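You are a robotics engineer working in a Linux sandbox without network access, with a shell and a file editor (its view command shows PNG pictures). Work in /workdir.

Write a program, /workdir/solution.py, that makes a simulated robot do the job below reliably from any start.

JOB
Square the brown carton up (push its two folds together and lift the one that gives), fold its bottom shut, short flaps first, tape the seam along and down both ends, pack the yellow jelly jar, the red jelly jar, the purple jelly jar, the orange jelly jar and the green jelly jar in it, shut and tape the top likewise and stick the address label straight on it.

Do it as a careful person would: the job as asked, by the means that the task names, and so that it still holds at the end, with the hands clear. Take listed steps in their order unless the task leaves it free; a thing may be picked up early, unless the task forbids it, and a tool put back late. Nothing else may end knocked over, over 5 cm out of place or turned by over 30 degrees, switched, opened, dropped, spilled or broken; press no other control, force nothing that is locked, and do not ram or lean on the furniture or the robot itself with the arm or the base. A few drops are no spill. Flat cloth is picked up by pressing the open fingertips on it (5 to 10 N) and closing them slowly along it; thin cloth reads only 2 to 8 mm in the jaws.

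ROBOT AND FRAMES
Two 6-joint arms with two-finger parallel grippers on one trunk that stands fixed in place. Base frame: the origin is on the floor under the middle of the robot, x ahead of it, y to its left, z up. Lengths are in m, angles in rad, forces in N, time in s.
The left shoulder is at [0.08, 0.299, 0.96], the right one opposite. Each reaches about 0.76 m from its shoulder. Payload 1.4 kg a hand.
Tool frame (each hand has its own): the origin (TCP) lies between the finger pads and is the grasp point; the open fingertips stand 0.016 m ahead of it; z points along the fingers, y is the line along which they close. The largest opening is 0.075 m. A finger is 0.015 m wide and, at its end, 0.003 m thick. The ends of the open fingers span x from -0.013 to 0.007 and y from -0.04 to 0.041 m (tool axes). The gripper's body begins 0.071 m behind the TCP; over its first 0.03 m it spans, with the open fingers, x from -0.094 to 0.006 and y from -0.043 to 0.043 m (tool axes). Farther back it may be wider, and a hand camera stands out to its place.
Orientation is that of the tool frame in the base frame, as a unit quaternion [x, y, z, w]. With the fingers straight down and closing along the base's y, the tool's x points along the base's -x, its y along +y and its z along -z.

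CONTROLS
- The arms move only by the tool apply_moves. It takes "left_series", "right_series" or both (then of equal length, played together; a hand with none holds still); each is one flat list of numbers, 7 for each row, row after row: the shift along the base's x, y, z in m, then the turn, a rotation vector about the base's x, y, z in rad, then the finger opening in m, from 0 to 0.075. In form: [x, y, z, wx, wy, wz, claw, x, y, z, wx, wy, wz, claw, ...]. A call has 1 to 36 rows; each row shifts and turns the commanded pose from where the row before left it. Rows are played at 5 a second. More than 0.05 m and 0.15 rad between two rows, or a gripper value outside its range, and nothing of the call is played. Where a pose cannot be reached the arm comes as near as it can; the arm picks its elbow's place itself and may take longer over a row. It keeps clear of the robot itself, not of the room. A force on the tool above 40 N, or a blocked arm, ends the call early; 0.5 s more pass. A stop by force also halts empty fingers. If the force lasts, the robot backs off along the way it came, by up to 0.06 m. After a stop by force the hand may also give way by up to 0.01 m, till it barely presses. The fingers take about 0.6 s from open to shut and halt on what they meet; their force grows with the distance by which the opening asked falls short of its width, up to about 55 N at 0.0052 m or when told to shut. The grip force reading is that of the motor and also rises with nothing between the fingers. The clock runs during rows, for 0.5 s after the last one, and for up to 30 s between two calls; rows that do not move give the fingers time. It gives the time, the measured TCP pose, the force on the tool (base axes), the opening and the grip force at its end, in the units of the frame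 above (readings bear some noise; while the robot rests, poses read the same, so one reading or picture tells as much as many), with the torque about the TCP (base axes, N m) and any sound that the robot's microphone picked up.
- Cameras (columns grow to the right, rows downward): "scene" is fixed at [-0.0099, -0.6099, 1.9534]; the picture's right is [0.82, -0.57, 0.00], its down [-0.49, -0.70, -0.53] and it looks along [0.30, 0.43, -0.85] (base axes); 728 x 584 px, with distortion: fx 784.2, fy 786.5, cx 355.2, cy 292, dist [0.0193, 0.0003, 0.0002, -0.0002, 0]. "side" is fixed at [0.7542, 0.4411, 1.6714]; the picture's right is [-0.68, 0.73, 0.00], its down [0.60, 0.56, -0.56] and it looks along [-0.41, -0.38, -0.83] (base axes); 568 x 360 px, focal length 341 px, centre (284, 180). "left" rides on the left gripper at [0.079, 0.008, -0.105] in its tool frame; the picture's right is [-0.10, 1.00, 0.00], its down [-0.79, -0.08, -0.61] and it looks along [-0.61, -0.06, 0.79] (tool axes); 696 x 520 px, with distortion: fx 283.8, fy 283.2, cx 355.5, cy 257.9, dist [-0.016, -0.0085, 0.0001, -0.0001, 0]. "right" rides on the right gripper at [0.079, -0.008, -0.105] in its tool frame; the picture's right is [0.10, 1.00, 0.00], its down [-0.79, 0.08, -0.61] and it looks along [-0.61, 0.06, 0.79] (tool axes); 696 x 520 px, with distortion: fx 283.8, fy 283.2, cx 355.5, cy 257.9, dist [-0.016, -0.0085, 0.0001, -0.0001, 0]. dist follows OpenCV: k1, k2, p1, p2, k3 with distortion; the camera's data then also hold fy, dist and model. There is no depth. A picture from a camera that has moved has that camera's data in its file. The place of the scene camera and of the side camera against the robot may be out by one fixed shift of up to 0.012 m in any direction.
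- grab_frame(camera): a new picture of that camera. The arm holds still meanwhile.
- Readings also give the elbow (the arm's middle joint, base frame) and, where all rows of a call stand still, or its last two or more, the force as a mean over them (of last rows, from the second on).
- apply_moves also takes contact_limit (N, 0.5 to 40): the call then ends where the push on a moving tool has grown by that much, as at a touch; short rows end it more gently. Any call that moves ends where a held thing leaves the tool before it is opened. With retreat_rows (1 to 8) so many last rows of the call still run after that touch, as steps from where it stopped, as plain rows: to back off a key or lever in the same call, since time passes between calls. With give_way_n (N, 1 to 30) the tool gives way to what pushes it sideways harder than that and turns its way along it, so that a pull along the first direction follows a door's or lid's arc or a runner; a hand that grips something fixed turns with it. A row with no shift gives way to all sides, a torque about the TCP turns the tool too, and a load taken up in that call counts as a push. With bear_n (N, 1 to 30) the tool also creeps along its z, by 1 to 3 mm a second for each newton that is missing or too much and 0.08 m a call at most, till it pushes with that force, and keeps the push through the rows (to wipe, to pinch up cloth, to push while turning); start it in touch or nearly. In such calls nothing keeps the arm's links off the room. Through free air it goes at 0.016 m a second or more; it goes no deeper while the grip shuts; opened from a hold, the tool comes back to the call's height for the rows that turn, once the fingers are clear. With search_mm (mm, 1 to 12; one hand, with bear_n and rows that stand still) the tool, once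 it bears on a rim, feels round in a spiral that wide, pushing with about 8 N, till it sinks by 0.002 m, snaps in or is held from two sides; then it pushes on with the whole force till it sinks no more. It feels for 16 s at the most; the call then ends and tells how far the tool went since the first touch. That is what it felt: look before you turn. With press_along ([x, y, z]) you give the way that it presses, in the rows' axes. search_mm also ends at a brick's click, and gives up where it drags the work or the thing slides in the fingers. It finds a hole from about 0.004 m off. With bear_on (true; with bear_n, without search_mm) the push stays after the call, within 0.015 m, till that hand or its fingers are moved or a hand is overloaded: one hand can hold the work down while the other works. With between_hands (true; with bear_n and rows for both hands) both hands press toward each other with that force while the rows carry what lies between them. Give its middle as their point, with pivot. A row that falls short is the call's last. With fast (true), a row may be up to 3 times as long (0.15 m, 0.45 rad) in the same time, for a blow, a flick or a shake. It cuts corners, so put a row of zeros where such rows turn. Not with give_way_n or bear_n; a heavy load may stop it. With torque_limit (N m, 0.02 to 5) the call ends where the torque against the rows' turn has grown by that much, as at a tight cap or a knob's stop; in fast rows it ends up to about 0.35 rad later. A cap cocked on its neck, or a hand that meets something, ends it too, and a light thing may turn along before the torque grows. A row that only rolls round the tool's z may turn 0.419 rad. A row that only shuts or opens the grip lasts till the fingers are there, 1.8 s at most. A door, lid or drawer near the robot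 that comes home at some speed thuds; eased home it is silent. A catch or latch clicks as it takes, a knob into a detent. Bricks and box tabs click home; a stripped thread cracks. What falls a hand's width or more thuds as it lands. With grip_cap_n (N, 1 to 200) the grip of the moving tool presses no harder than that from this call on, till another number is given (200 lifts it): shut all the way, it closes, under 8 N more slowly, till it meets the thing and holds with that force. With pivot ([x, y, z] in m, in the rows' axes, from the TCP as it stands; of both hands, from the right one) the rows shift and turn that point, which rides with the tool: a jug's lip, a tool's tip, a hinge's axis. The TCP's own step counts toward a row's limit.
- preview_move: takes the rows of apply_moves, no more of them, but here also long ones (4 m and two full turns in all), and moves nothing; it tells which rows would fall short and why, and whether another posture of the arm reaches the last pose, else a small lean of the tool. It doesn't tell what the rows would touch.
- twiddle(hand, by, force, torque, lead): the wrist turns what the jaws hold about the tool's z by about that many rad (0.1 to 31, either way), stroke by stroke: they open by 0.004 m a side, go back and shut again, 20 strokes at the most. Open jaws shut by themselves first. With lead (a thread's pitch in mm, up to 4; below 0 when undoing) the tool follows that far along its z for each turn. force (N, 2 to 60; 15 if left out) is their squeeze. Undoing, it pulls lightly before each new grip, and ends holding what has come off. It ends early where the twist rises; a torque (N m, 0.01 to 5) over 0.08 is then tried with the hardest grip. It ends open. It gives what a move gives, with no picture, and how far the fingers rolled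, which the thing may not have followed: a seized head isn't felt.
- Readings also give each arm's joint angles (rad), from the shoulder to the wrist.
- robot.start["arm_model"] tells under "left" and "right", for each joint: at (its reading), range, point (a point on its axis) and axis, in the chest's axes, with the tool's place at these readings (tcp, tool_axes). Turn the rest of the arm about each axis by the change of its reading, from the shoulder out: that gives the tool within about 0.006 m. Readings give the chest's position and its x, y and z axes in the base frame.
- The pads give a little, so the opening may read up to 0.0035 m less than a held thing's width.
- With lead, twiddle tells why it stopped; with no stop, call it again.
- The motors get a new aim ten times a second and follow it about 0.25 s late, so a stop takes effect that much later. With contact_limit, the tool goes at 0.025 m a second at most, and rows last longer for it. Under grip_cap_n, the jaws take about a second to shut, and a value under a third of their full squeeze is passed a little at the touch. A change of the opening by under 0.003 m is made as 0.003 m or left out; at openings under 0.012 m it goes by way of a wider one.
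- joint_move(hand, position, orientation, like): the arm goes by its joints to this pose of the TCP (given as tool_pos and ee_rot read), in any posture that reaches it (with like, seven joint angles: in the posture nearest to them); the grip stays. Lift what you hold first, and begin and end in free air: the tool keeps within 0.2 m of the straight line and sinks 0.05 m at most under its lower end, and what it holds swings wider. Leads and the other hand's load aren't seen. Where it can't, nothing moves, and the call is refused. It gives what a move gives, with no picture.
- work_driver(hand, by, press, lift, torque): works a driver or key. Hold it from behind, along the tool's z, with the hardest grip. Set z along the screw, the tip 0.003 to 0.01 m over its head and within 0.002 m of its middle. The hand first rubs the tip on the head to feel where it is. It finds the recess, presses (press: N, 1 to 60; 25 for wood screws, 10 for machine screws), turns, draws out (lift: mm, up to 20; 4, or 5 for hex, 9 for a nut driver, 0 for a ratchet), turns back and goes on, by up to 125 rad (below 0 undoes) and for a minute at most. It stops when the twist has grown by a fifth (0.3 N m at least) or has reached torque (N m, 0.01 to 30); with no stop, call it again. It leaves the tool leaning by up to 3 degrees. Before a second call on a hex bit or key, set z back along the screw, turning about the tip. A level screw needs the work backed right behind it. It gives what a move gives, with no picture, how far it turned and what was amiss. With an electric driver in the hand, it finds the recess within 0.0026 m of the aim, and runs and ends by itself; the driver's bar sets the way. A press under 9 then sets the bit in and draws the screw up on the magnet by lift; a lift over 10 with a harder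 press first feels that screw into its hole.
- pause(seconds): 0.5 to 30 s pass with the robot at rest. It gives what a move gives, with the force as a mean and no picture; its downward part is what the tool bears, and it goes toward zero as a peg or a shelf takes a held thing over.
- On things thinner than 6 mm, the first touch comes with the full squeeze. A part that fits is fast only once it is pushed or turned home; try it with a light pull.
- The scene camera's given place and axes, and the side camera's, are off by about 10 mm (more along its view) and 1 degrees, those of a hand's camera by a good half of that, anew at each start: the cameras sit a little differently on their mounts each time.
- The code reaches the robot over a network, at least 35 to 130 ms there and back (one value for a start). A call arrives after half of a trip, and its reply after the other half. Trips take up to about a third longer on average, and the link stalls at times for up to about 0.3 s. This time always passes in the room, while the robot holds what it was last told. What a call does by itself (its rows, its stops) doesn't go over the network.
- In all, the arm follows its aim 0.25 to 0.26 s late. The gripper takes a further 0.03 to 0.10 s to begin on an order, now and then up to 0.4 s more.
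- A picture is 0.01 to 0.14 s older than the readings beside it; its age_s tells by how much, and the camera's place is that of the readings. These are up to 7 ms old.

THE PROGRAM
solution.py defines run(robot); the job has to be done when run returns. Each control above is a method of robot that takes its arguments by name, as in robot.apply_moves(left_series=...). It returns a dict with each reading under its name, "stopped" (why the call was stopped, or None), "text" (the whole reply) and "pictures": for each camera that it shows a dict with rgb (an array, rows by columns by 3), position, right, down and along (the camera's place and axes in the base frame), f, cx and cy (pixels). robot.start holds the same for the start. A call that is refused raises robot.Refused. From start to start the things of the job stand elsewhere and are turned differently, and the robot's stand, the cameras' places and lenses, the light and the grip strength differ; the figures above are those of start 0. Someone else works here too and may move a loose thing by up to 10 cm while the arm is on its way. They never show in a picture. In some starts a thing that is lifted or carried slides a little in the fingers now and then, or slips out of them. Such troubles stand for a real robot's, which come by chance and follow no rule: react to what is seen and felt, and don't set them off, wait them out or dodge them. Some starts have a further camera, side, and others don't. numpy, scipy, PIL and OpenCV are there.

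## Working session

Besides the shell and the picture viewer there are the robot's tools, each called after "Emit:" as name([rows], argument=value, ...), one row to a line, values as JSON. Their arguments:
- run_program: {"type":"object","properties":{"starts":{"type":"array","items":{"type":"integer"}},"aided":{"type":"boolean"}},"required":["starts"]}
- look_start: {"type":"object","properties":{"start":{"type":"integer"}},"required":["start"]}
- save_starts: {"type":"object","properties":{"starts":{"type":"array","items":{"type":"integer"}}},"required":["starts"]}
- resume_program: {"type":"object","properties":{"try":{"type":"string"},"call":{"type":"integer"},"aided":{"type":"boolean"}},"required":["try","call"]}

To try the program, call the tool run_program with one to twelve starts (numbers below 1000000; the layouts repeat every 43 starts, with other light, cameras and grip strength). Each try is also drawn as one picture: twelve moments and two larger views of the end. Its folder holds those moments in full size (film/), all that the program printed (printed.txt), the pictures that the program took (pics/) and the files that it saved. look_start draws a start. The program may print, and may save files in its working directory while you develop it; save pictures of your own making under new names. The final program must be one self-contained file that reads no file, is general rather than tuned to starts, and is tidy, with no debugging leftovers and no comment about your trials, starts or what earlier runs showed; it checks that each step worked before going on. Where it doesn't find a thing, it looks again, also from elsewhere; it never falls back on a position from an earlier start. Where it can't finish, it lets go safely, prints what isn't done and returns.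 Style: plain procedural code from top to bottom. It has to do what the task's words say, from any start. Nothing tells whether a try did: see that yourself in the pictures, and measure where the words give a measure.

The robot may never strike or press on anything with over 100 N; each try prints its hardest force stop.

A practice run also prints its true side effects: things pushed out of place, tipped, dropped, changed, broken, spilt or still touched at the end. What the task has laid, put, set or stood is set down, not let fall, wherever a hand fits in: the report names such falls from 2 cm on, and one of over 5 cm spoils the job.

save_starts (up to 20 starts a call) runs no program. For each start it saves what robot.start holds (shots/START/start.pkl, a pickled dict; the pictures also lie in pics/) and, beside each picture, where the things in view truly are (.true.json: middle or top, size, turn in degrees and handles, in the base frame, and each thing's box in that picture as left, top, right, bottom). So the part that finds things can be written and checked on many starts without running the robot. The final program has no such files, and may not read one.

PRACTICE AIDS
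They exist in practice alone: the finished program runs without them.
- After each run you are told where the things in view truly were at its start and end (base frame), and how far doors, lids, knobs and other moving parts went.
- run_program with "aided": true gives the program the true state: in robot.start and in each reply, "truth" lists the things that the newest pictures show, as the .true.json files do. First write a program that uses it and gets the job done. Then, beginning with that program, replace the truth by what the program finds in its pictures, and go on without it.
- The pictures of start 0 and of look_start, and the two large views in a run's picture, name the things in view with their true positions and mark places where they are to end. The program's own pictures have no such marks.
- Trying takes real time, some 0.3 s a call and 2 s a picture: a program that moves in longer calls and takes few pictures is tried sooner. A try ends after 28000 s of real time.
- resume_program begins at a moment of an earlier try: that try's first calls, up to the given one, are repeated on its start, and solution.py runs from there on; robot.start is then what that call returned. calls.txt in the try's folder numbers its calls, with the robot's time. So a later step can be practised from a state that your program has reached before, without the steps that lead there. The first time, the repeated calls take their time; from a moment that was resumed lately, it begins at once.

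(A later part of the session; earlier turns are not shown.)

```bash
cd /workdir && cat src/f_find.py src/g_plan.py src/h_look.py
```

```text
# ---------------------------------------------------------------- finding the things

TABLE_LOW, TABLE_HIGH = (0.2, -0.8), (0.8, 0.72)
# hue, its tolerance, least and most saturation, least and most brightness
COLOURS = {"yellow": (48, 9, 0.5, 1.2, 0.35, 1.2), "red": (-2, 15, 0.3, 1.2, 0.15, 1.2), "purple": (-62, 48, 0.15, 1.2, 0.08, 0.75),
           "orange": (25, 8, 0.48, 1.2, 0.4, 1.2), "green": (95, 30, 0.2, 1.2, 0.15, 1.2), "brown": (37, 20, 0.14, 0.65, 0.3, 1.2),
           "white": (0, 400, -1, 0.17, 0.55, 1.2), "dark": (0, 400, -1, 1.2, -1, 0.42)}


def colour_map(view, name):
    hue, tolerance, pale, vivid, dim, bright = COLOURS[name]
    h, s, v = cv2.split(cv2.cvtColor(view["smooth"] / 255, cv2.COLOR_RGB2HSV))
    margins = [(tolerance - abs((h - hue + 180) % 360 - 180)) / 4, (s - pale) / 0.1, (vivid - s) / 0.1, (v - dim) / 0.1, (bright - v) / 0.1]
    return np.clip(0.5 + np.min(margins, axis=0), 0, 1)


def colour_layer(views, points, name):
    """How many of the views that show each point give it that colour, as a share."""
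    total, count = 0, 0.3
    for view in views:
        pixels, shown = project(view, points)
        total, count = total + shown * sample(colour_map(view, name), pixels), count + shown
    return total / count


def weighted(points, total):
    return np.column_stack([points[:, :2], np.full(len(points), total / len(points))])


def patch(x0, x1, y0, y1):
    return grid((x0 + 0.001, y0 + 0.001), (x1, y1), 0, 0.002).reshape(-1, 3)


def ring(x, y, inner, outer):
    points = patch(-outer, outer, -outer, outer)
    distance = np.linalg.norm(points, axis=1)
    return points[(distance >= inner) & (distance <= outer)] + (x, y, 0)


def window(near, z):
    return grid(*((TABLE_LOW, TABLE_HIGH) if near is None else (near[:2] - 0.3, near[:2] + 0.3)), z, 0.002)


# The tape gun's frame: origin in the roller's middle, x away from the handle, y toward the roll, z along the roller.
# A jar's origin is in its foot; the label's is in its middle, with x toward the feeder's back.
GUN, LABEL, JARS = "tape gun", "address label", ("yellow", "red", "purple", "orange", "green")
ROLL, HANDLE = vec(-0.102, 0.0596, 0), (vec(-0.226, 0.0335, 0), np.eye(3), vec(0.063, 0.009, 0.0145))
JAR_RADIUS, JAR_HEIGHT, LABEL_HALF = 0.025, 0.065, vec(0.057, 0.038, 0)


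def kind(height, edges, boxes, layer, patterns, yaws, spread, nudges=()):
    """How a thing lies on the table, its edges and body, and the colours that it shows from above at the layer's height."""
    return SimpleNamespace(height=height, edges=edges, boxes=boxes, layer=layer, patterns=patterns, yaws=yaws, spread=spread, nudges=nudges)


FEEDER_RIM = np.vstack([patch(-0.025, 0.075, 0.042, 0.056), patch(-0.025, 0.075, -0.056, -0.042), patch(0.062, 0.078, -0.042, 0.042)])
KINDS = {name: kind(0, [circle(EZ * JAR_HEIGHT, 0.0234), circle(EZ * 0.0525, 0.0234)], drum(EZ * JAR_HEIGHT / 2, 0.024, JAR_HEIGHT / 2), 0.062,
                    {name: [weighted(ring(0, 0, 0, 0.023), 1), weighted(ring(0, 0, 0.028, 0.038), -0.7)]}, [0], (0.005, 0.005, 0.001, 0.01))
         for name in JARS}
KINDS[GUN] = kind(0.029, [circle(ROLL + s * 0.025 * EZ, r, n) for s in (-1, 1) for r, n in ((0.053, 36), (0.0366, 24))]
                  + [circle(s * 0.025 * EZ, 0.011, 12) for s in (-1, 1)] + [box_edges([HANDLE], 3)],
                  [HANDLE] + drum(ROLL, 0.053, 0.025) + drum(0 * EZ, 0.011, 0.025), 0.05,
                  {"red": [weighted(ring(*ROLL[:2], 0, 0.034), 0.5), weighted(ring(*ROLL[:2], 0.04, 0.05), -0.4),
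                           weighted(patch(-0.28, -0.17, 0.024, 0.042), 0.5), weighted(patch(-0.28, -0.17, -0.001, 0.011), -0.2),
                           weighted(patch(-0.28, -0.17, 0.055, 0.067), -0.2)]}, np.arange(-60, 61, 2), (0.01, 0.01, 0.002, 3),
                  [(ROLL - rot_z(rad(a)) @ ROLL, a) for a in (-8, -4, 4, 8)])
KINDS[LABEL] = kind(0.075, [box_edges([(0 * EZ, np.eye(3), LABEL_HALF)])], [(vec(0.026, 0, -0.039), np.eye(3), vec(0.059, 0.06, 0.036))], 0.075,
                    {"white": [weighted(patch(-0.055, 0.055, -0.036, 0.036), 0.6), weighted(FEEDER_RIM, -0.3)], "dark": [weighted(FEEDER_RIM, 0.4)]},
                    np.arange(-70, 71, 2), (0.01, 0.01, 0.002, 3), [(0.006 * d, 0) for d in (EX, -EX, EY, -EY)])


def thing(name, p, R):
    overhang = [(0 * EZ, np.eye(3), LABEL_HALF + 0.003)] * (name == LABEL)
    return SimpleNamespace(p=p, R=R, boxes=boxes_at(p, R, KINDS[name].boxes + overhang))


def thing_outline(name, p, R):
    points, ways, boxes = outline_at(p, R, KINDS[name].edges, KINDS[name].boxes)
    return points, ways, boxes + (S.box.boxes if S.box and S.box.skew > 10 else [])


def find_thing(views, name, last=None):
    """The thing where it stands on the table, or None; glare may hide its colour, so its last place is tried by its edges too."""
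    sort, near = KINDS[name], last and last.p
    points = window(near, S.table + sort.layer)
    layers = [colour_layer(views, points, colour) for colour in sort.patterns]
    others = [box for other, known in S.things.items() if other != name and near is None for box in known.boxes]
    vacant = gaps(np.dstack([points[..., :2], points[..., 2] * 0 + S.table + 0.03, points[..., 2] * 0]), others) > 0.008
    pattern = [np.vstack(rows) for rows in sort.patterns.values()]
    peaks = best_matches([layer * vacant * (points[..., 0] < BACK + 0.05) for layer in layers], points, pattern, sort.yaws, 5)
    if last:
        peaks = [*peaks, (*last.p[:2], yaw_of(last.R), 0.35)]

    def fit(p, yaw, rough):
        x, score = fit_edges(views, lambda v: thing_outline(name, v[:3], rot_z(rad(v[3]))), [*p[:2], S.table + sort.height, yaw], sort.spread)
        return score + 0.5 * min(rough - 0.4, 0), x[:3], x[3], rough

    _, p, yaw, rough = best = max((fit(peak[:2], *peak[2:]) for peak in peaks), key=lambda f: f[0])
    score, p, yaw, _ = max([best] + [fit(p + rot_z(rad(yaw)) @ by, yaw + a, rough) for by, a in sort.nudges], key=lambda f: f[0])
    note(name, round(score, 2), round(rough, 2))
    return thing(name, p, rot_z(rad(yaw))) if score > 0.45 else None


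def carton_outline(box):
    return *box_edges(box.boxes), box.boxes


def numbers(box):
    return vec(*box.middle[:2], box.table, box.yaw, box.skew, *box.flaps)


def remade(box, x):
    return carton(*x[:5], x[5:], box.stance, box.under)


def fit_carton(views, box, spread):
    x, score = fit_edges(views, lambda v: carton_outline(remade(box, v)), numbers(box), spread)
    return remade(box, x), score


def find_flat_carton(views, table, table_spread):
    edges, _, boxes = carton_outline(carton(0, 0, 0, 0, 2, [0] * 4, LYING, 0))
    lines = edges[~hidden(edges, EZ, boxes)]
    pattern = [np.vstack([weighted(lines, 1), weighted(np.vstack([lines + 0.009 * c for c in CORNERS[::2]]), -1)]),
               weighted(patch(-0.185, 0.185, -0.125, 0.125), 0.6)]
    points = window(None, table + 0.009)
    top = consensus(views, points, [v["smooth"] for v in views])
    slope = np.linalg.norm([ndimage.gaussian_filter(top, (0.8, 0.8, 0), order=o) for o in ((1, 0, 0), (0, 1, 0))], axis=(0, 3))
    layers = [ndimage.gaussian_filter(slope ** 2 / (slope ** 2 + 4), 0.8), colour_layer(views, points, "brown")]
    fits = [fit_carton(views, carton(x, y, table, yaw, 2, [0] * 4, LYING, 0), [0.01, 0.01, table_spread, 2] + [0.1] * 5)
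            for x, y, yaw, _ in best_matches(layers, points, pattern, np.arange(-150, -29, 1.5), 3)]
    box, score = max(fits, key=lambda fit: fit[1])
    note("flat", round(score, 2))
    return box if score > 0.45 else None


def place_scene_camera(view):
    """Learns the fixed camera's errors from the edges of the things that the hands' cameras have found."""
    parts = [carton_outline(S.box)] + [thing_outline(name, t.p, t.R) for name, t in S.things.items()]
    points, ways, boxes = np.vstack([p[0] for p in parts]), np.vstack([p[1] for p in parts]), [b for p in parts for b in p[2]]
    shown = ~hidden(points, view["place"], boxes)
    points, ways, middle = points[shown] - view["place"], ways[shown], S.box.middle - view["place"]

    def seen_as(x):
        """x: the camera's shift, then its turn beyond that which keeps it on the carton."""
        Q = turn(x[3:] - np.cross(middle, x[:3]) / (middle @ middle))
        return view["place"] + (points - x[:3]) @ Q, ways @ Q, [], Q

    trials = [np.r_[0, 0, 0, view["axes"] @ (a, b, 0)] for a in np.arange(-0.04, 0.041, 0.005) for b in np.arange(-0.04, 0.041, 0.005)]
    trials.sort(key=lambda x: -agreement([view], seen_as(x)[:3], 3))
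    x, score = max((fit_edges([view], lambda v: seen_as(v)[:3], x, [0.02] * 6, (5, 4, 3, 3, 2, 2, 1.5, 1.2)) for x in trials[:6]), key=lambda fit: fit[1])
    S.errors[SCENE] = np.r_[x[:3], rotvec(seen_as(x)[3])]
    note("scene", round(score, 2), S.errors[SCENE])


def shrunk(view, by):
    smooth, free = (cv2.resize(a.astype(np.float32), None, fx=1 / by, fy=1 / by, interpolation=cv2.INTER_AREA) for a in (view["smooth"], view["free"]))
    return dict(view, smooth=smooth, free=free > 0.99, f=view["f"] / by, fy=view.get("fy", view["f"]) / by,
                cx=(view["cx"] + 0.5) / by - 0.5, cy=(view["cy"] + 0.5) / by - 0.5)


def follow_carton(views, box, place, yaw, skew, flaps):
    """The carton that the pictures show near the expected one, given how far each of its measures may be off."""
    spread = vec(place, place, 0.0015 if box.stance[2, 2] < 0.5 else 0.0002, yaw, skew, *np.broadcast_to(flaps, 4)) + 1e-4
    rough = [shrunk(v, 3) if v["hand"] in HANDS else v for v in views]

    def worth(x, pictures, tolerance):
        return agreement(pictures, carton_outline(remade(box, x)), tolerance) - 0.002 * (((x - numbers(box)) / spread) ** 2).sum()

    def fit(x, pictures, scales):
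        return fit_edges(pictures, lambda v: carton_outline(remade(box, v)), x, np.minimum(spread, [0.01, 0.01, 1, 3, 4, 5, 5, 5, 5]), scales)[0]

    def with_best_flaps(x, pictures):
        for k in 5 + np.flatnonzero(spread[5:] > 2):
            trials = [np.r_[x[:k], a, x[k + 1:]] for a in numbers(box)[k] + np.arange(-2.5 * spread[k], 2.5 * spread[k], 3) if a < 109]
            x = max([x] + trials, key=lambda t: worth(t, pictures, 1.5))
        return x

    starts = numbers(box) + spread * np.random.default_rng(0).normal(size=(int(20 + 6000 * place), 9)) * vec(1, 1, 0, 1, 1, 0, 0, 0, 0)
    starts = sorted([numbers(box), *starts], key=lambda x: -worth(x, rough, 4))[:8]
    starts = sorted((fit(x, rough, (4, 3, 2, 1.5)) for x in starts), key=lambda x: -worth(x, rough, 1.5))[:3]
    fits = [fit(fit(with_best_flaps(x, rough), rough, (2, 1.5)), views, (3, 2, 1.5, 1.2)) for x in starts]
    x = max(fits, key=lambda t: worth(t, views, 1.5))
    return remade(box, x), agreement(views, carton_outline(remade(box, x)))


# ---------------------------------------------------------------- choosing poses

def frame(middle, axes):
    return SimpleNamespace(middle=middle, axes=axes)


def on(base, tip, R, claw=0.0, push=(0, 0, 0)):
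    """A waypoint in a frame such as the carton's: the fingertips' place, the hand's axes, its opening and its push."""
    R = base.axes @ R
    return base.middle + base.axes @ tip - R @ TIP, R, claw, np.r_[base.axes @ push, 0, 0, 0]


def tip_in(base, hand):
    p, R = where(hand)
    return (p + R @ TIP - base.middle) @ base.axes


def backed(waypoint, by):
    p, R, claw, _ = waypoint
    return p - by * R[:, 2], R, claw, NO_PUSH


def within_reach(hand, waypoint):
    """The waypoint with the fingers leant outward as far as the arm needs it."""
    p, R, *rest = waypoint
    axis = unit(np.cross(p - ARM_BASE[hand], EZ))
    R, _ = choose((turn(rad(a) * axis) @ R for a in range(0, 60, 2)), lambda axes: reserve(hand, p, axes), 0.08)
    return p, R, *rest


def thing_boxes(*but):
    return [box for name, known in S.things.items() if name not in but for box in known.boxes]


def spare(hand, waypoints, boxes=(), others=balls()):
    """How well the arm fits at these poses: 1 is amply, below 0 not at all."""
    least = min(min(reserve(hand, *w[:2]) for w in waypoints) / 0.12, 1)
    if least < 0:
        return least - 10
    group = np.array([pose_balls(hand, w) for w in waypoints])
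    room = gaps(group, [*boxes, *ROBOT_BOXES, slab(S.table - 0.005), slab(S.table + 0.3, BACK + 0.03)], others)
    return min(least, (room / np.minimum(0.4 * group[..., 3], 0.01)).min())


def choose(options, worth, enough=0.8):
    """The first option that is good enough, or else the best one, with its worth."""
    best = (None, -np.inf)
    for option in options:
        value = worth(option)
        if value > best[1]:
            best = (option, value)
        if value >= enough:
            break
    return best


# ---------------------------------------------------------------- looking

CAMERAS, USUAL_TABLE = (LEFT, RIGHT, SCENE), 0.735


def rest_pose(hand):
    """Out of the way, with the camera on the working place."""
    return vec(0.28, 0.28 * SIDE[hand], S.table + 0.27), pointing(-45 * SIDE[hand], 22), WIDE, NO_PUSH


def rest(*hands):
    for hand in hands:
        travel(hand, rest_pose(hand))


def look_around():
    """Pictures from many sides, taken with the hands that hold nothing."""
    views = []
    for hand in (h for h in HANDS if S.aim[h][2] > 0 or not S.load[h][0]):
        for entry in SURVEY[1:7]:
            if spare(hand, [survey_pose(hand, *entry)], carton_boxes(), other_arm(hand)) >= 1:
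                travel(hand, survey_pose(hand, *entry))
                views.append(look(hand))
        rest(hand)
    return views + [look(SCENE)]


def survey():
    views = calibrate()
    S.table = USUAL_TABLE
    for _ in range(2):
        S.box = S.box or find_flat_carton(views, S.table, 0.01)
        S.table = S.box.table if S.box else S.table
        for name in (GUN, LABEL, *JARS):
            found = S.things.get(name) or find_thing(views, name)
            if found:
                S.things[name] = found
        missing = [name for name in (GUN, LABEL, *JARS) if name not in S.things] + ["carton"] * (not S.box)
        if not missing:
            break
        views += [v for v in look_around() if v["hand"] in HANDS]
    else:
        raise Trouble("not found: " + ", ".join(missing))
    rest(*HANDS)
    place_scene_camera(look(SCENE))


def see_carton(place=0.008, yaw=3, skew=0, flaps=0, cameras=CAMERAS):
    """Brings what is known of the carton up to date."""
    expect(table=S.table)
    box, score = follow_carton([look(c) for c in cameras], S.box, place, yaw, skew, flaps)
    if score < 0.42:
        box, score = follow_carton([look(c) for c in CAMERAS], S.box, 0.05, 15, 2 * skew, 2 * np.asarray(flaps))
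    if score < 0.42:
        raise Trouble("the carton is not to be seen")
    S.box = box


def expect(**changes):
    """Notes what a step should have done to the carton."""
    box = S.box
    S.box = carton(**{**dict(x=box.middle[0], y=box.middle[1], table=box.table, yaw=box.yaw, skew=box.skew, flaps=box.flaps,
                             stance=box.stance, under=box.under), **changes})
```

```bash
cd /workdir && cat src/i_open.py src/j_close.py
```

```text
# ---------------------------------------------------------------- squaring the carton up
# The lying carton's level frame: origin on the table at the near end of the right wall's lower crease, x into the carton, y to the left.

LIP, PIN, PUSHER, FOLD_ARC, OVERBEND, SPRUNG_BACK = -FLAP, 0.09, -0.0635, 0.145, 110, 43


def ground(box):
    axes = rot_z(rad(box.yaw + 90))
    return frame(vec(*box.boxes[6][0][:2], box.table) - axes @ vec(WALL / 2, HALF_LENGTH, 0), axes)


def lying(floor, skew):
    middle = floor.middle + floor.axes[:, 1] * (HALF_LENGTH - HALF_WIDTH * np.cos(rad(skew)))
    return carton(*middle[:2], floor.middle[2], yaw_of(floor.axes) - 90, skew, [0] * 4, LYING, 0)


def pin_pose(floor, tilt, inside, z, push=(0, 0, 0)):
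    return on(floor, (LIP + inside, PIN, z), pointing(0, tilt, -90), 0.0, push)


def fold_pose(floor, R, angle, push=(0, 0, 0), off=0.0):
    a = rad(angle)
    return on(floor, (PUSHER, -0.011 - off - FOLD_ARC * np.cos(a), max(0.007, FOLD_ARC * np.sin(a) - 0.003)), R, 0.0, push)


def opening_hands(floor):
    """The left hand's tilt and the right hand's axes for opening the carton there, and how well all of it fits."""
    boxes = thing_boxes()
    edges = np.vstack([box_edges(lying(floor, skew).boxes)[0] for skew in (2, 90, OVERBEND)])
    free = gaps(np.c_[edges, np.zeros(len(edges))], boxes).min() / 0.01
    if free < 0.3:
        return None, None, free - 20
    tilt, left = choose((36, 44), lambda t: spare(LEFT, [pin_pose(floor, t, 0, 0.004)], boxes))
    pinning = pose_balls(LEFT, pin_pose(floor, tilt, 0, 0.004))
    R, right = choose([pointing(h, t, -90) for h, t in ((95, 40), (105, 36), (115, 36), (80, 36), (100, 28))], lambda R: min(
        spare(RIGHT, [fold_pose(floor, R, 0, off=0.02), fold_pose(floor, R, 0), fold_pose(floor, R, 60)], boxes, pinning),
        spare(RIGHT, [fold_pose(floor, R, OVERBEND)], boxes, pinning - (0, 0, 0, 0.012))))
    return tilt, R, min(free, left, right, flap_grip(lying(floor, SPRUNG_BACK))[1])


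def drag(start, goal, tips, press):
    """Slides the carton under both hands' fingertips from one frame to the other; tips gives their places and axes in it."""
    def hands(share, up, push=0):
        base = frame(*blend((start.middle, start.axes), (goal.middle, goal.axes), share))
        return {h: on(base, place + up * EZ, R, 0.0, -push * EZ) for h, (place, R) in tips.items()}

    for hand, waypoint in hands(0, 0.035).items():
        travel(hand, waypoint)
    together(hands(0, -0.002), *[hands(share, 0, press) for share in (0, 0.3, 0.6, 1, 1)], speed=0.06)
    settle(*HANDS, within=0.003)
    ease(*HANDS)
    together(hands(1, 0.05), speed=0.1)


def slide_carton():
    """Slides the flat carton under two fingertips to the nearest place where there is room to open it."""
    start, edge = ground(S.box), min(0.335, box_edges(S.box.boxes, 3)[0][:, 0].min())
    middle, boxes = S.box.middle * (1, 1, 0), thing_boxes()

    def moved(x, y, yaw, share=1.0):
        Q = rot_z(rad(share * yaw))
        return frame(middle + share * vec(x, y, 0) + Q @ (start.middle - middle), Q @ start.axes)

    def worth(by):
        if any(by) and min((moved(*by).middle + moved(*by).axes @ (LIP, y, 0))[0] for y in (PIN, -0.15)) < edge:
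            return -30
        edges = np.vstack([box_edges(lying(moved(*by, share), 2).boxes)[0] for share in (0.3, 0.6)])
        if any(by) and gaps(np.c_[edges, np.zeros(len(edges))], boxes).min() < 0.003:
            return -30
        return opening_hands(moved(*by))[2] + 0.3 * (not any(by))

    options = [(x, y, yaw) for x in np.arange(-6, 4) * 0.02 for y in np.arange(-4, 10) * 0.02 for yaw in range(-40, 41, 10)]
    by, value = choose(sorted(options, key=lambda o: np.hypot(o[0], o[1]) + abs(o[2]) * 0.002), worth)
    note("slide", by, round(value, 2))
    if not any(by):
        return False
    drag(start, moved(*by), {h: (vec(-0.02, y, 0.011), pointing(-25 * SIDE[h], 18, -60 * SIDE[h])) for h, y in ((LEFT, 0.16), (RIGHT, -0.08))}, 4)
    S.box = lying(moved(*by), 2)
    see_carton(0.012, 4)
    return True


def pin_lip(floor, tilt):
    """Sets the left fingertips on the strip of the lower layer that stands out from under the upper one; tells if they are on it."""
    move(LEFT, pin_pose(floor, tilt, 0.02, 0.022), pin_pose(floor, tilt, 0.02, 0.012, (0, 0, -4)), speed=0.04)
    top = tip_in(floor, LEFT)[2]
    move(LEFT, pin_pose(floor, tilt, 0.02, top + 0.01), pin_pose(floor, tilt, -0.008, top + 0.01), pin_pose(floor, tilt, -0.008, top - 0.004), speed=0.06)
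    settle(LEFT, within=0.001)
    move(LEFT, pin_pose(floor, tilt, 0.003, top - 0.004), pin_pose(floor, tilt, 0.009, top - 0.01), speed=0.015)
    go(LEFT, push=floor.axes @ (1, 0, -6))
    note("lip", top * 1000, tip_in(floor, LEFT) * 1000)
    return 0.005 < top - tip_in(floor, LEFT)[2] < 0.0092


def open_carton():
    """Holds the lower layer down and pushes the right fold up and over, so that the creases keep the carton open."""
    floor = ground(S.box)
    tilt, R, _ = opening_hands(floor)
    travel(LEFT, pin_pose(floor, tilt, -0.01, 0.045))
    travel(RIGHT, backed(fold_pose(floor, R, 0, off=0.015), 0.05))
    see_carton(0.004, 1)
    S.table, moved, floor = S.box.table, np.linalg.norm(ground(S.box).middle - floor.middle), ground(S.box)
    if moved < 0.015 and pin_lip(floor, tilt):
        go(LEFT, push=floor.axes @ (3, 0, -20))
        see_carton(0.004, 1)
        floor = ground(S.box)
        move(RIGHT, fold_pose(floor, R, 0, off=0.005), speed=0.08)
        settle(RIGHT)
        move(RIGHT, fold_pose(floor, R, 0, off=-0.011), speed=0.02)
        move_both({RIGHT: [fold_pose(floor, R, 0, (0, 8, -1))], LEFT: [pose(LEFT, push=floor.axes @ (3, -4, -20))]})
        move(RIGHT, *[fold_pose(floor, R, a, (0, 8, 0)) for a in (6, 12, 20, 30, 40)], speed=0.04)
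        note("fold", tip_in(floor, RIGHT) * 1000, force(RIGHT), tsum())
        move(RIGHT, *[fold_pose(floor, R, a, (0, f, 0)) for a, f in ((50, 7), (65, 5), (80, 5), (95, 5), (OVERBEND, 5))], speed=0.08)
        note("fold", tip_in(floor, RIGHT) * 1000, force(RIGHT), tsum())
        move(RIGHT, *[fold_pose(floor, R, a, (0, f, 0)) for a, f in ((100, 2), (85, 0), (70, 0), (50, 0))], fold_pose(floor, R, 45, off=0.05), speed=0.1)
    ease(LEFT)
    move(LEFT, pin_pose(floor, tilt, -0.02, 0.025), pin_pose(floor, tilt, -0.04, 0.06), speed=0.06)
    rest(LEFT)
    views = [look(camera) for camera in CAMERAS]
    S.box, _ = max((follow_carton(views, lying(floor, skew), 0.01, 3, spread, 2) for skew, spread in ((SPRUNG_BACK, 8), (2, 0))), key=lambda fit: fit[1])


def flap_pose(base, skew, u, tilt, droop=0, claw=0.05):
    """The right hand on the long flap at +w, its jaws turned out of the flap's plane by droop."""
    place = vec(HALF_WIDTH * np.cos(rad(skew)) + u, HALF_WIDTH * np.sin(rad(skew)) + CARD / 2, FLAP - 0.017)
    return base.middle + base.axes @ place, base.axes @ rot_x(-rad(droop)) @ pointing(180, tilt), claw, NO_PUSH


def flap_grip(box):
    """The grip on the lying carton's upper flap as (place along it, tilt, droop), and how well it fits."""
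    def worth(grip):
        goal = flap_pose(box, box.skew, *grip)
        return spare(RIGHT, [goal, backed(goal, 0.05)], thing_boxes())

    return choose([(0.025, tilt, droop) for droop in (12, 20, 30) for tilt in (40, 30, 50)], worth)


def body(box):
    return box.middle - box.axes[:, 2] * WALL / 2


def aloft(box, over, yaw, pitch, gap):
    """The carton's frame, tipped by pitch from standing, with its body over a place and its lowest corner by gap above the table."""
    corners = (np.vstack([m + (CORNERS * half) @ A.T for m, A, half in box.boxes]) - box.middle) @ box.axes
    axes = rot_z(rad(yaw)) @ rot_x(rad(pitch))
    return frame(vec(*(over + axes[:, 2] * WALL / 2)[:2], S.table + gap - (corners @ axes[2]).min()), axes)


def holds(hand, least, most):
    return least < opening(hand) < most and S.reply[hand + "_gripper_force"] > 10


def stand_up(place, yaw):
    """Takes the lying carton by its upper flap, swings it under the hand and sets it down on its far end; the hand keeps hold."""
    grip, _ = flap_grip(S.box)
    travel(RIGHT, backed(flap_pose(S.box, S.box.skew, *grip), 0.05))
    see_carton(0.004, 1, 2, 2, (RIGHT, SCENE))
    box, (u, tilt, droop) = S.box, grip
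    move(RIGHT, flap_pose(box, box.skew, *grip), speed=0.08)
    shift(RIGHT, 0.008 * EZ, speed=0.02, claw=0.0)
    shift(RIGHT, 0.012 * EZ, speed=0.03)
    note("flap", opening(RIGHT), S.reply["right_gripper_force"])
    goal = vec(*place, 0) + rot_z(rad(yaw)) @ (HALF_WIDTH * vec(-np.cos(rad(box.skew)), 1 - np.sin(rad(box.skew)), 0))
    steps = [aloft(box, body(box) + share * (goal - body(box)), box.yaw + share * (yaw - box.yaw), pitch * (90 - droop), gap)
             for share, pitch, gap in ((0, 1, 0.003), (0.1, 0.85, 0.03), (0.4, 0.55, 0.035), (0.8, 0.2, 0.035), (1, 0, 0.03), (1, 0, 0.012), (1, 0, -0.001))]
    path = [flap_pose(step, box.skew, u, tilt, claw=0.0) for step in steps]
    move(RIGHT, *path[:-1], speed=0.1)
    settle(RIGHT)
    move(RIGHT, path[-1], speed=0.03)
    expect(x=goal[0], y=goal[1], yaw=yaw, stance=STANDING)
    see_carton(0.008, 3, 4, 4)


# ---------------------------------------------------------------- folding the flaps shut

LEFT_FLAP, RIGHT_FLAP, NEAR_FLAP, FAR_FLAP = range(4)
CREASE_MOMENT, FLAP_REST = (0.31, 0.31, 0.46, 0.46), 50
ACROSS_FLAT, ACROSS_WIDE = pointing(90, 33, 90), pointing(90, 25)
NEAR_CORNER, STRADDLE, ROOF_FORCE, WEDGED = 0.036, -0.028, 16, 87.5


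def at(u, w, z, R, claw=0.0, push=(0, 0, 0)):
    return on(S.box, (u, w, z), R, claw, push)


def on_flap(flap, angle, r, along, R, claw=0.0, press=0.0, off=0.0):
    """Fingertips on the outside of a flap that stands at this angle, r from its crease; of open jaws, the outer one."""
    out, a, R = (-EX, EX, -EY, EY)[flap], rad(angle), R(angle) if callable(R) else R
    crease = out * HALF_LENGTH - CARD * EZ + along * EY if flap < NEAR_FLAP else out * HALF_WIDTH + along * EX
    face, lies = out * np.cos(a) + EZ * np.sin(a), EZ * np.cos(a) - out * np.sin(a)
    inward = -R[:, 1] * np.sign(R[:, 1] @ out) * claw / 2
    return at(*crease + r * lies + (0.005 + off) * face + inward, R, claw, -press * face)


def endwise(angle):
    """The right hand's axes on its flap: flatter than the flap's normal, so that the soft wrist gives way toward the flap's edge."""
    return pointing(188, np.interp(angle, (15, 100), (82, 55)))


def set_flap(flap, angle):
    expect(flaps=np.where(np.arange(4) == flap, angle, S.box.flaps))


def braced(hand, path):
    """The hand's path, and one on which the other hand stays and takes up its level push."""
    p, R, claw, push = S.aim[OTHER[hand]]
    against = [np.r_[w[3][:2], 0, np.cross(w[0] - p, w[3][:3]) * EZ * holds(OTHER[hand], 0.001, 0.006)] for w in path]
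    return {hand: path, OTHER[hand]: [(p, R, claw, push * (0, 0, 1, 1, 1, 0) - a) for a in against]}


def fold(hand, flap, *touch, end=90, hold=0):
    """The fingertips follow a flap round its crease; they may then press it down to hold the carton."""
    start = S.box.flaps[flap]
    moment, ramp = (CREASE_MOMENT[flap], 15) if start < 10 else (0.85 * CREASE_MOMENT[flap], 35)
    move(hand, on_flap(flap, start, *touch, off=0.012), on_flap(flap, start, *touch, off=-0.002), speed=0.06)
    both = braced(hand, [on_flap(flap, a, *touch, press=moment / touch[0] * min(1, (a - start) / ramp)) for a in np.linspace(start, end, 9)[1:]])
    for k in (0, 2, 4, 6):
        if move_both({h: way[k:k + 2] for h, way in both.items()}, speed=0.04) or np.linalg.norm(where(hand)[0] - S.aim[hand][0]) > 0.035:
            raise Trouble("a flap did not fold")
    if hold:
        go(hand, push=-hold * EZ)
        settle(hand, within=0.004, most=4)
    note("fold", flap, tip_in(S.box, hand) * 1000, tsum())
    set_flap(flap, end)


def unfold(hand, flap, *touch):
    """Lets the flap spring up, and stops clear of it."""
    S.trim[hand] = np.zeros(6)
    move(hand, on_flap(flap, FLAP_REST, *touch, off=0.015), speed=0.06)
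    set_flap(flap, FLAP_REST)


def square_up():
    """While the right hand holds the far wall, the left one pushes the left flap round till the corners are square."""
    def pusher(skew, off, press):
        a = rad(skew)
        out = vec(-np.sin(a), np.cos(a), 0)
        return at(*vec(-HALF_LENGTH - NEAR_CORNER * np.cos(a), HALF_WIDTH - NEAR_CORNER * np.sin(a), 0.058) + off * out, ACROSS_FLAT, 0.0, -press * out)

    skew = S.box.skew
    middle = S.box.middle + S.box.axes @ (HALF_WIDTH * vec(np.cos(rad(skew)), np.sin(rad(skew)) - 1, 0))
    standing = S.box
    expect(x=middle[0], y=middle[1], skew=90)
    squared, first, S.box = S.box, pusher(skew, 0.04, 0), standing
    travel(LEFT, first)
    S.box = squared
    move(LEFT, pusher(skew, 0.006, 0), pusher((skew + 85) / 2, 0.006, 2), pusher(85, 0.006, 2), speed=0.05)


def pinch_flap(hand, u, w, z, R):
    """Takes an upright flap between the jaws."""
    goal = at(*vec(u, w, z) + R @ TIP, R, 0.04)
    travel(hand, backed(goal, 0.05))
    move(hand, goal, speed=0.08)
    settle(hand, within=0.003)
    close(hand)
    if not holds(hand, 0.001, 0.006):
        raise Trouble("a flap was missed")


def let_go_of_flap(hand):
    ease(hand)
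    move(hand, *[pose(hand, claw=0.02)] * 3)
    shift(hand, -0.055 * S.aim[hand][1][:, 2], speed=0.08)


def bend_left_flap():
    """The right hand holds the far flap meanwhile."""
    fold(LEFT, LEFT_FLAP, 0.06, HALF_WIDTH - NEAR_CORNER, ACROSS_FLAT, end=100)
    unfold(LEFT, LEFT_FLAP, 0.055, 0.02, ACROSS_FLAT)
    shift(LEFT, 0.05 * EZ)
    see_carton(0.008, 3, 2, (8, 3, 3, 3))


def change_holding_hand():
    pinch_flap(LEFT, -0.05, -HALF_WIDTH - 0.008, 0.066, pointing(90, 9, -90))
    let_go_of_flap(RIGHT)
    see_carton(0.005, 2, 2, (5, 3, 3, 3))


def fold_right_flap():
    """The left hand holds the near flap meanwhile; the right one ends holding the flap down close to its crease."""
    touch = 0.062, NEAR_CORNER - HALF_WIDTH, endwise
    travel(RIGHT, on_flap(RIGHT_FLAP, S.box.flaps[RIGHT_FLAP], *touch, off=0.025))
    fold(RIGHT, RIGHT_FLAP, *touch, end=100)
    touch = 0.04, 0.005, pointing(188, 68)
    unfold(RIGHT, RIGHT_FLAP, *touch)
    fold(RIGHT, RIGHT_FLAP, *touch, end=100)
    expect(skew=WEDGED)


def straddle_short_flaps():
    """The left hand folds its flap and slides on till it has one short flap under each finger."""
    let_go_of_flap(LEFT)
    touch = 0.058, STRADDLE, rot_y(-rad(10)) @ ACROSS_WIDE, WIDE
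    travel(LEFT, on_flap(LEFT_FLAP, FLAP_REST, *touch, off=0.025))
    see_carton(0.005, 2, 1, (6, 4, 2, 2))
    fold(LEFT, LEFT_FLAP, *touch, end=92)
    move(LEFT, at(-0.004, STRADDLE, 0.003, touch[2], WIDE, (0, 0, -3.5)), speed=0.02)
    move(LEFT, at(-0.002, STRADDLE, -0.005, ACROSS_WIDE, WIDE, (0, 0, -5)), speed=0.02)
    settle(LEFT, within=0.002, most=2)
    ease(RIGHT)
    move(RIGHT, at(0.11, 0, 0.02, pointing(188, 68)), at(0.15, 0.02, 0.06, pointing(180, 68), 0.04), speed=0.07)
    expect(flaps=[95, 95, *S.box.flaps[2:]])
    see_carton(0.005, 2, 0, (2, 2, 2, 2))


def turn_far_flap(angle):
    """The right hand, which grips the far flap, bends it about its crease."""
    (p, R), crease, u = where(RIGHT), S.box.middle + HALF_WIDTH * S.box.axes[:, 1], S.box.axes[:, 0]
    for a in np.linspace(0, rad(angle - S.box.flaps[FAR_FLAP]), 3)[1:]:
        move(RIGHT, (crease + turn(u * a) @ (p - crease), turn(u * a) @ R, 0.0, np.r_[-2 * EZ, 0.35 * u]), speed=0.04)
        if not holds(RIGHT, 0.001, 0.007) or np.linalg.norm(miss(RIGHT)[:3]) > 0.018:
            raise Trouble("the far flap is jammed")
    set_flap(FAR_FLAP, angle)


def fold_long_flaps():
    """The far flap is bent over the short ones first; the left hand ends holding both long flaps down near the left end."""
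    pinch_flap(RIGHT, 0.088, HALF_WIDTH + CARD / 2, 0.052, pointing(180, 70 if S.box.under < 45 else 57))
    turn_far_flap(42)
    ease(LEFT)
    move(LEFT, at(0, STRADDLE, 0.01, ACROSS_WIDE, WIDE), at(0, STRADDLE - 0.02, 0.05, ACROSS_WIDE, WIDE), at(0, STRADDLE - 0.04, 0.1, ACROSS_WIDE, WIDE), speed=0.06)
    touch = 0.06, 0.0, pointing(75, 35, 90)
    travel(LEFT, on_flap(NEAR_FLAP, S.box.flaps[NEAR_FLAP], *touch, off=0.025))
    fold(LEFT, NEAR_FLAP, *touch, hold=15)
    turn_far_flap(60)
    let_go_of_flap(RIGHT)
    expect(flaps=[90, 90, 90, 28])
    see_carton(0.005, 2, 0, (0, 0, 3, 6))
    touch = 0.058, 0.07, pointing(205, 50)
    travel(RIGHT, on_flap(FAR_FLAP, S.box.flaps[FAR_FLAP], *touch, off=0.025))
    fold(RIGHT, FAR_FLAP, *touch, hold=14)
    unfold(LEFT, NEAR_FLAP, 0.06, 0.0, pointing(75, 35, 90))
    touch = 0.056, -0.065, pointing(90, 8, -90), 0.036
    travel(LEFT, on_flap(NEAR_FLAP, FLAP_REST, *touch, off=0.025))
    see_carton(0.005, 2, 0, (0, 0, 6, 3))
    fold(LEFT, NEAR_FLAP, *touch, hold=ROOF_FORCE)
    ease(RIGHT)
    shift(RIGHT, S.box.axes @ (0.04, 0.02, 0.06), speed=0.06)
    see_carton(0.005, 2, 0, (0, 0, 3, 3))
```

```bash
cd /workdir && cat src/k_carry.py src/l_tape.py src/m_turn.py
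```

```text
# ---------------------------------------------------------------- carrying things

GUN_BALLS = np.vstack([balls(*[(x, 0.0335, 0, 0.017) for x in (-0.275, -0.25, -0.225, -0.2, -0.175)], (-0.035, 0.02, 0, 0.028),
                             (0, 0, 0.015, 0.013), (0, 0, -0.015, 0.013), (-0.005, 0.045, 0, 0.026)),
                       np.c_[circle(ROLL, 0.028, 6)[0], [0.028] * 6]])
BODIES = {GUN: (GUN_BALLS, 3.7, vec(-0.114, 0.044, 0)), LABEL: (balls(), 0.0, 0 * EZ),
          **{name: (balls((0, 0, 0.024, 0.025), (0, 0, 0.042, 0.025)), 1.2, 0.03 * EZ) for name in JARS}}


def hold(hand, name, p, R):
    """Notes how a thing lies in the hand."""
    place, axes = where(hand)
    S.grip[hand] = grip = SimpleNamespace(name=name, p=(p - place) @ axes, R=axes.T @ R)
    shape, weight, middle = BODIES[name]
    S.held[hand], S.load[hand] = placed(shape, grip.p, grip.R), (weight, grip.p + grip.R @ middle)
    S.things.pop(name, None)


def unhold(hand):
    S.grip[hand], S.held[hand], S.load[hand] = None, balls(), NO_LOAD


def held_pose(hand):
    p, R = where(hand)
    return p + R @ S.grip[hand].p, R @ S.grip[hand].R


def bring(hand, p, R, push=0 * EZ):
    """The waypoint that puts the held thing at this pose, where it pushes with its origin."""
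    axes = R @ S.grip[hand].R.T
    place = p - axes @ S.grip[hand].p
    return place, axes, S.aim[hand][2], np.r_[push, np.cross(p - place - axes @ TIP, push)]


def see_thing(name, hand):
    """Looks at a thing from close by; tells if it is where it was thought to be."""
    old = S.things[name]
    near = find_thing([look(hand), look(SCENE)], name, old)
    S.things[name] = found = near or find_thing(look_around(), name) or old
    if found is old:
        raise Trouble(f"the {name} is not to be seen")
    note("thing", name, herr(name, found.p, found.R))
    return near and np.linalg.norm(found.p - old.p) + 0.15 * np.linalg.norm(rotvec(found.R @ old.R.T)) < 0.015


def approach(hand, name, grip_on, back):
    """Brings the open hand before a thing, which may have been moved meanwhile, and gives the pose for gripping it."""
    for _ in range(4):
        travel(hand, within_reach(hand, backed(grip_on(S.things[name]), back)))
        if see_thing(name, hand):
            return grip_on(S.things[name])
    raise Trouble(f"the {name} does not keep its place")


def close(hand):
    move(hand, *[pose(hand, claw=0.0)] * 3)


def set_down(hand, p, R, claw):
    """Lowers the held thing till it stands, and opens the hand."""
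    move(hand, bring(hand, p + 0.012 * EZ, R), speed=0.08)
    settle(hand, within=0.002, most=4)
    move(hand, bring(hand, p - 0.002 * EZ, R), speed=0.03)
    note("down", miss(hand)[:3] * 1000, force(hand), herr(S.grip[hand].name, *held_pose(hand)))
    S.things[S.grip[hand].name] = thing(S.grip[hand].name, p, R)
    unhold(hand)
    move(hand, *[S.aim[hand]] * 2, *[pose(hand, claw=claw)] * 3)


# ---------------------------------------------------------------- taping

GUN_GRIPS = {RIGHT: (vec(-0.196, 0.0335, 0.003), pointing(0, 30)), LEFT: (vec(-0.239, 0.0335, 0.005), tool_axes(rot_y(rad(10)) @ EZ, EX))}
HANDOVER_AXES = rot_z(rad(8)) @ rot_y(rad(5)) @ rot_x(rad(90))
HANDOVER = vec(0.39, -0.03, 1.07) - HANDOVER_AXES @ (-0.22, 0.0335, 0), HANDOVER_AXES
ROLLER, LEG, TAPE_FORCE, DROOP = 0.012, 0.042, 5.5, 2.5
TOP, HOLDING_FORCE, STEADYING = CARD + ROLLER, 11, pointing(180, 40)
END = {RIGHT: 1.0, LEFT: -1.0}


def gun_grip(hand, p, R, claw):
    return p + R @ GUN_GRIPS[hand][0], R @ GUN_GRIPS[hand][1], claw, NO_PUSH


def holds_gun(hand):
    return holds(hand, 0.015, 0.03)


def hold_gun(hand, p, R, droop=0.0):
    """The pads turn the handle flush with them; held level, the gun then droops between them."""
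    place, axes = where(hand)
    gripped = (place - p) @ R * (1, 0, 1) + HANDLE[0] * EY
    R = turn(np.cross(R[:, 1], axes[:, 1] * np.sign(R[:, 1] @ axes[:, 1]))) @ R @ rot_y(rad(droop))
    hold(hand, GUN, place - R @ gripped, R)


def take_gun():
    goal = approach(RIGHT, GUN, lambda gun: gun_grip(RIGHT, gun.p, gun.R, 0.055), 0.06)
    S.gun_place = gun = S.things[GUN]
    move(RIGHT, backed(goal, 0.04), goal, speed=0.06)
    settle(RIGHT)
    close(RIGHT)
    if not holds_gun(RIGHT):
        raise Trouble("the tape gun was missed")
    hold_gun(RIGHT, gun.p, gun.R, DROOP)
    move(RIGHT, bring(RIGHT, gun.p + 0.02 * EZ, gun.R), bring(RIGHT, gun.p + 0.09 * EZ, gun.R), speed=0.1)


def put_gun_back():
    p, R = S.gun_place.p, S.gun_place.R
    hold_gun(RIGHT, *held_pose(RIGHT), DROOP)
    travel(RIGHT, bring(RIGHT, p + 0.07 * EZ, R))
    set_down(RIGHT, p, R, 0.05)
    move(RIGHT, backed(S.aim[RIGHT], 0.07), speed=0.1)


def hand_over(giver):
    taker = OTHER[giver]
    travel(giver, bring(giver, *HANDOVER))
    travel(taker, backed(gun_grip(taker, *HANDOVER, 0.06), 0.07))
    p, R = held_pose(giver)
    move(taker, gun_grip(taker, p, R, 0.06), speed=0.08)
    settle(taker)
    close(taker)
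    if not holds_gun(taker):
        raise Trouble("the tape gun was missed")
    hold_gun(taker, *held_pose(giver))
    unhold(giver)
    move_both({taker: [S.aim[taker]] * 5, giver: [S.aim[giver]] * 2 + [pose(giver, claw=0.06)] * 3})
    move(giver, backed(S.aim[giver], 0.08), speed=0.1)


def roller(hand, along, z, lean, w=0.0, push=(0, 0)):
    """The roller on the seam, at this distance from the middle toward the hand's end; the handle leans back by lean from upright."""
    out = END[hand] * EX
    ahead = -(out * np.sin(rad(lean)) + EZ * np.cos(rad(lean)))
    axes = np.column_stack([ahead, np.cross(np.cross(out, EZ), ahead), np.cross(out, EZ)])
    return bring(hand, S.box.middle + S.box.axes @ (along * out + (0, w, z)), S.box.axes @ axes, S.box.axes @ (push[0] * out + push[1] * EZ))


def roll(hand, *path, speed=0.04):
    """Rolls while the other hand keeps the carton from sliding; tells if tape was heard coming off."""
    if move_both(braced(hand, path), speed) or not holds_gun(hand):
        raise Trouble("the tape gun was stopped")
    note("roll", ((held_pose(hand)[0] - S.box.middle) @ S.box.axes * 1000).round(), herr(GUN, *held_pose(hand)), terr(S.box), S.reply.get("heard", ""))
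    return "rip" in str(S.reply.get("heard"))


def tape_end_wall(hand, lean):
    """Lays tape up the end wall; tells the roller's place across the seam at which it took."""
    wall = HALF_LENGTH + CARD + ROLLER
    for w in (0, -0.007, 0.007, -0.014, 0.014):
        move(hand, roller(hand, wall + 0.012, -LEG, lean, w), speed=0.06)
        settle(hand, within=0.001, most=4)
        roll(hand, roller(hand, wall - 0.006, -LEG, lean, w), speed=0.03)
        started = roll(hand, *[roller(hand, wall, z, lean, w, (-TAPE_FORCE, 0)) for z in (-LEG, -LEG + 0.012)], speed=0.02)
        if started:
            roll(hand, *[roller(hand, wall, z, lean, w, (-f, 0)) for z, f in ((-0.014, TAPE_FORCE), (-0.006, 3), (-0.003, 0))], speed=0.025)
            return w
        roll(hand, roller(hand, wall + 0.012, -LEG + 0.012, lean, w))
    raise Trouble("the tape did not stick")


def run_along(hand, w, lean, *places):
    """Presses tape on the seam up to each of the places; tells for each if tape came off."""
    return [roll(hand, roller(hand, along, TOP - 0.003, lean + 3, w, (0, -TAPE_FORCE)), speed=0.03) for along in places]


def begin_strip(hand, lean):
    """Up the end wall, over the edge and onto the seam; tells the roller's place across it."""
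    w = tape_end_wall(hand, lean)
    roll(hand, *[roller(hand, *place, lean, w) for place in ((0.128, 0.012), (0.116, 0.027), (0.094, 0.027), (0.094, TOP - 0.008))], speed=0.05)
    run_along(hand, w, lean, 0.094, 0.076)
    return w


def end_strip(hand, lean, w, stop):
    """Along the seam to stop; lifting the gun back then cuts the tape."""
    laid = run_along(hand, w, lean, *np.linspace(0.076, stop, 4)[1:])
    roll(hand, roller(hand, stop, TOP - 0.003, lean + 12, w, (0, -2)), roller(hand, stop, TOP + 0.015, lean + 16, w), speed=0.03)
    roll(hand, roller(hand, stop + 0.02, 0.06, lean + 14, w), roller(hand, stop + 0.05, 0.12, lean + 12, w), speed=0.08)
    if not all(laid):
        raise Trouble("the tape did not stick along the seam")


def hover(hand, lean):
    travel(hand, roller(hand, 0.16, 0.0, lean))
    move(hand, roller(hand, 0.15, -LEG, lean), speed=0.1)


def steady(u):
    """The right hand's open fingertips, on both sides of the seam, keep the carton in place."""
    move(RIGHT, at(u, 0, 0.014, STEADYING, 0.04), at(u, 0, 0.001, STEADYING, 0.04), speed=0.06)
    go(RIGHT, push=-HOLDING_FORCE * EZ)


def lift_off(hand):
    ease(hand)
    shift(hand, 0.06 * EZ, speed=0.08)


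def tape_seam():
    """The left hand holds the flaps down at first. Each hand lays a strip from its end; the two overlap in the middle."""
    take_gun()
    hover(RIGHT, 28)
    see_carton(0.003, 1)
    end_strip(RIGHT, 28, begin_strip(RIGHT, 28), 0.012)
    lift_off(LEFT)
    rest(LEFT)
    hand_over(RIGHT)
    hover(LEFT, 25)
    travel(RIGHT, at(0.025, 0, 0.05, STEADYING, 0.04))
    see_carton(0.005, 2)
    steady(0.025)
    w = begin_strip(LEFT, 25)
    ease(RIGHT)
    shift(RIGHT, 0.014 * EZ)
    steady(0.088)
    end_strip(LEFT, 25, w, -0.048)
    lift_off(RIGHT)
    rest(RIGHT)
    hand_over(LEFT)
    rest(LEFT)
    put_gun_back()


# ---------------------------------------------------------------- turning the carton over

SQUEEZE, PLACE, YAW = 7, (0.415, 0.025), -118


def squeezing(centre, axes, gap=0.0, press=0.0):
    """Both hands' fingertips on the middles of the end walls of a carton that is placed like this."""
    waypoints = {}
    for hand, lean, spin in ((LEFT, 80, 0), (RIGHT, 76, 270)):
        out, along = END[hand] * EX, vec(0, np.sin(rad(lean)), -np.cos(rad(lean)))
        R = tool_axes(along * np.cos(rad(40)) - out * np.sin(rad(40)), -out) @ rot_z(rad(spin))
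        waypoints[hand] = on(frame(centre, axes), out * (HALF_LENGTH + CARD + 0.003 + gap), R, 0.0, -press * out)
    return waypoints


def tip_over():
    """Takes the carton between both hands and lays it down with its open end toward the robot."""
    def tipped(pitch, x, y, height, yaw, gap=0.0, press=SQUEEZE):
        return squeezing(vec(x, y, S.table + height), rot_z(rad(yaw)) @ rot_x(-rad(pitch)), gap, press)

    for hand, goal in squeezing(body(S.box) + 0.03 * EZ, S.box.axes, 0.04).items():
        travel(hand, goal)
    see_carton(0.005, 2)
    centre, axes, yaw = body(S.box), S.box.axes, S.box.yaw
    together(squeezing(centre, axes, 0.02), speed=0.1)
    settle(*HANDS)
    together(squeezing(centre, axes), *[squeezing(centre, axes, 0, SQUEEZE)] * 2, speed=0.04)
    together(tipped(0, *centre[:2], 0.18, yaw), tipped(22, 0.44, 0.02, 0.2, (yaw - 100) / 2), tipped(45, 0.44, 0, 0.2, -100),
             tipped(68, 0.43, 0, 0.19, -92), tipped(90, 0.435, 0, 0.15, -90), tipped(90, 0.435, 0, 0.078, -90), speed=0.06)
    together(*[tipped(90, 0.435, 0, z, -90, gap, 0) for z, gap in ((0.078, 0), (0.078, 0.02), (0.16, 0.04))], speed=0.05)
    S.box = carton(0.435 - WALL / 2, 0, S.table, -90, 90, [0] * 4, LYING, 90)
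    rest(*HANDS)
    see_carton(0.012, 6)
```

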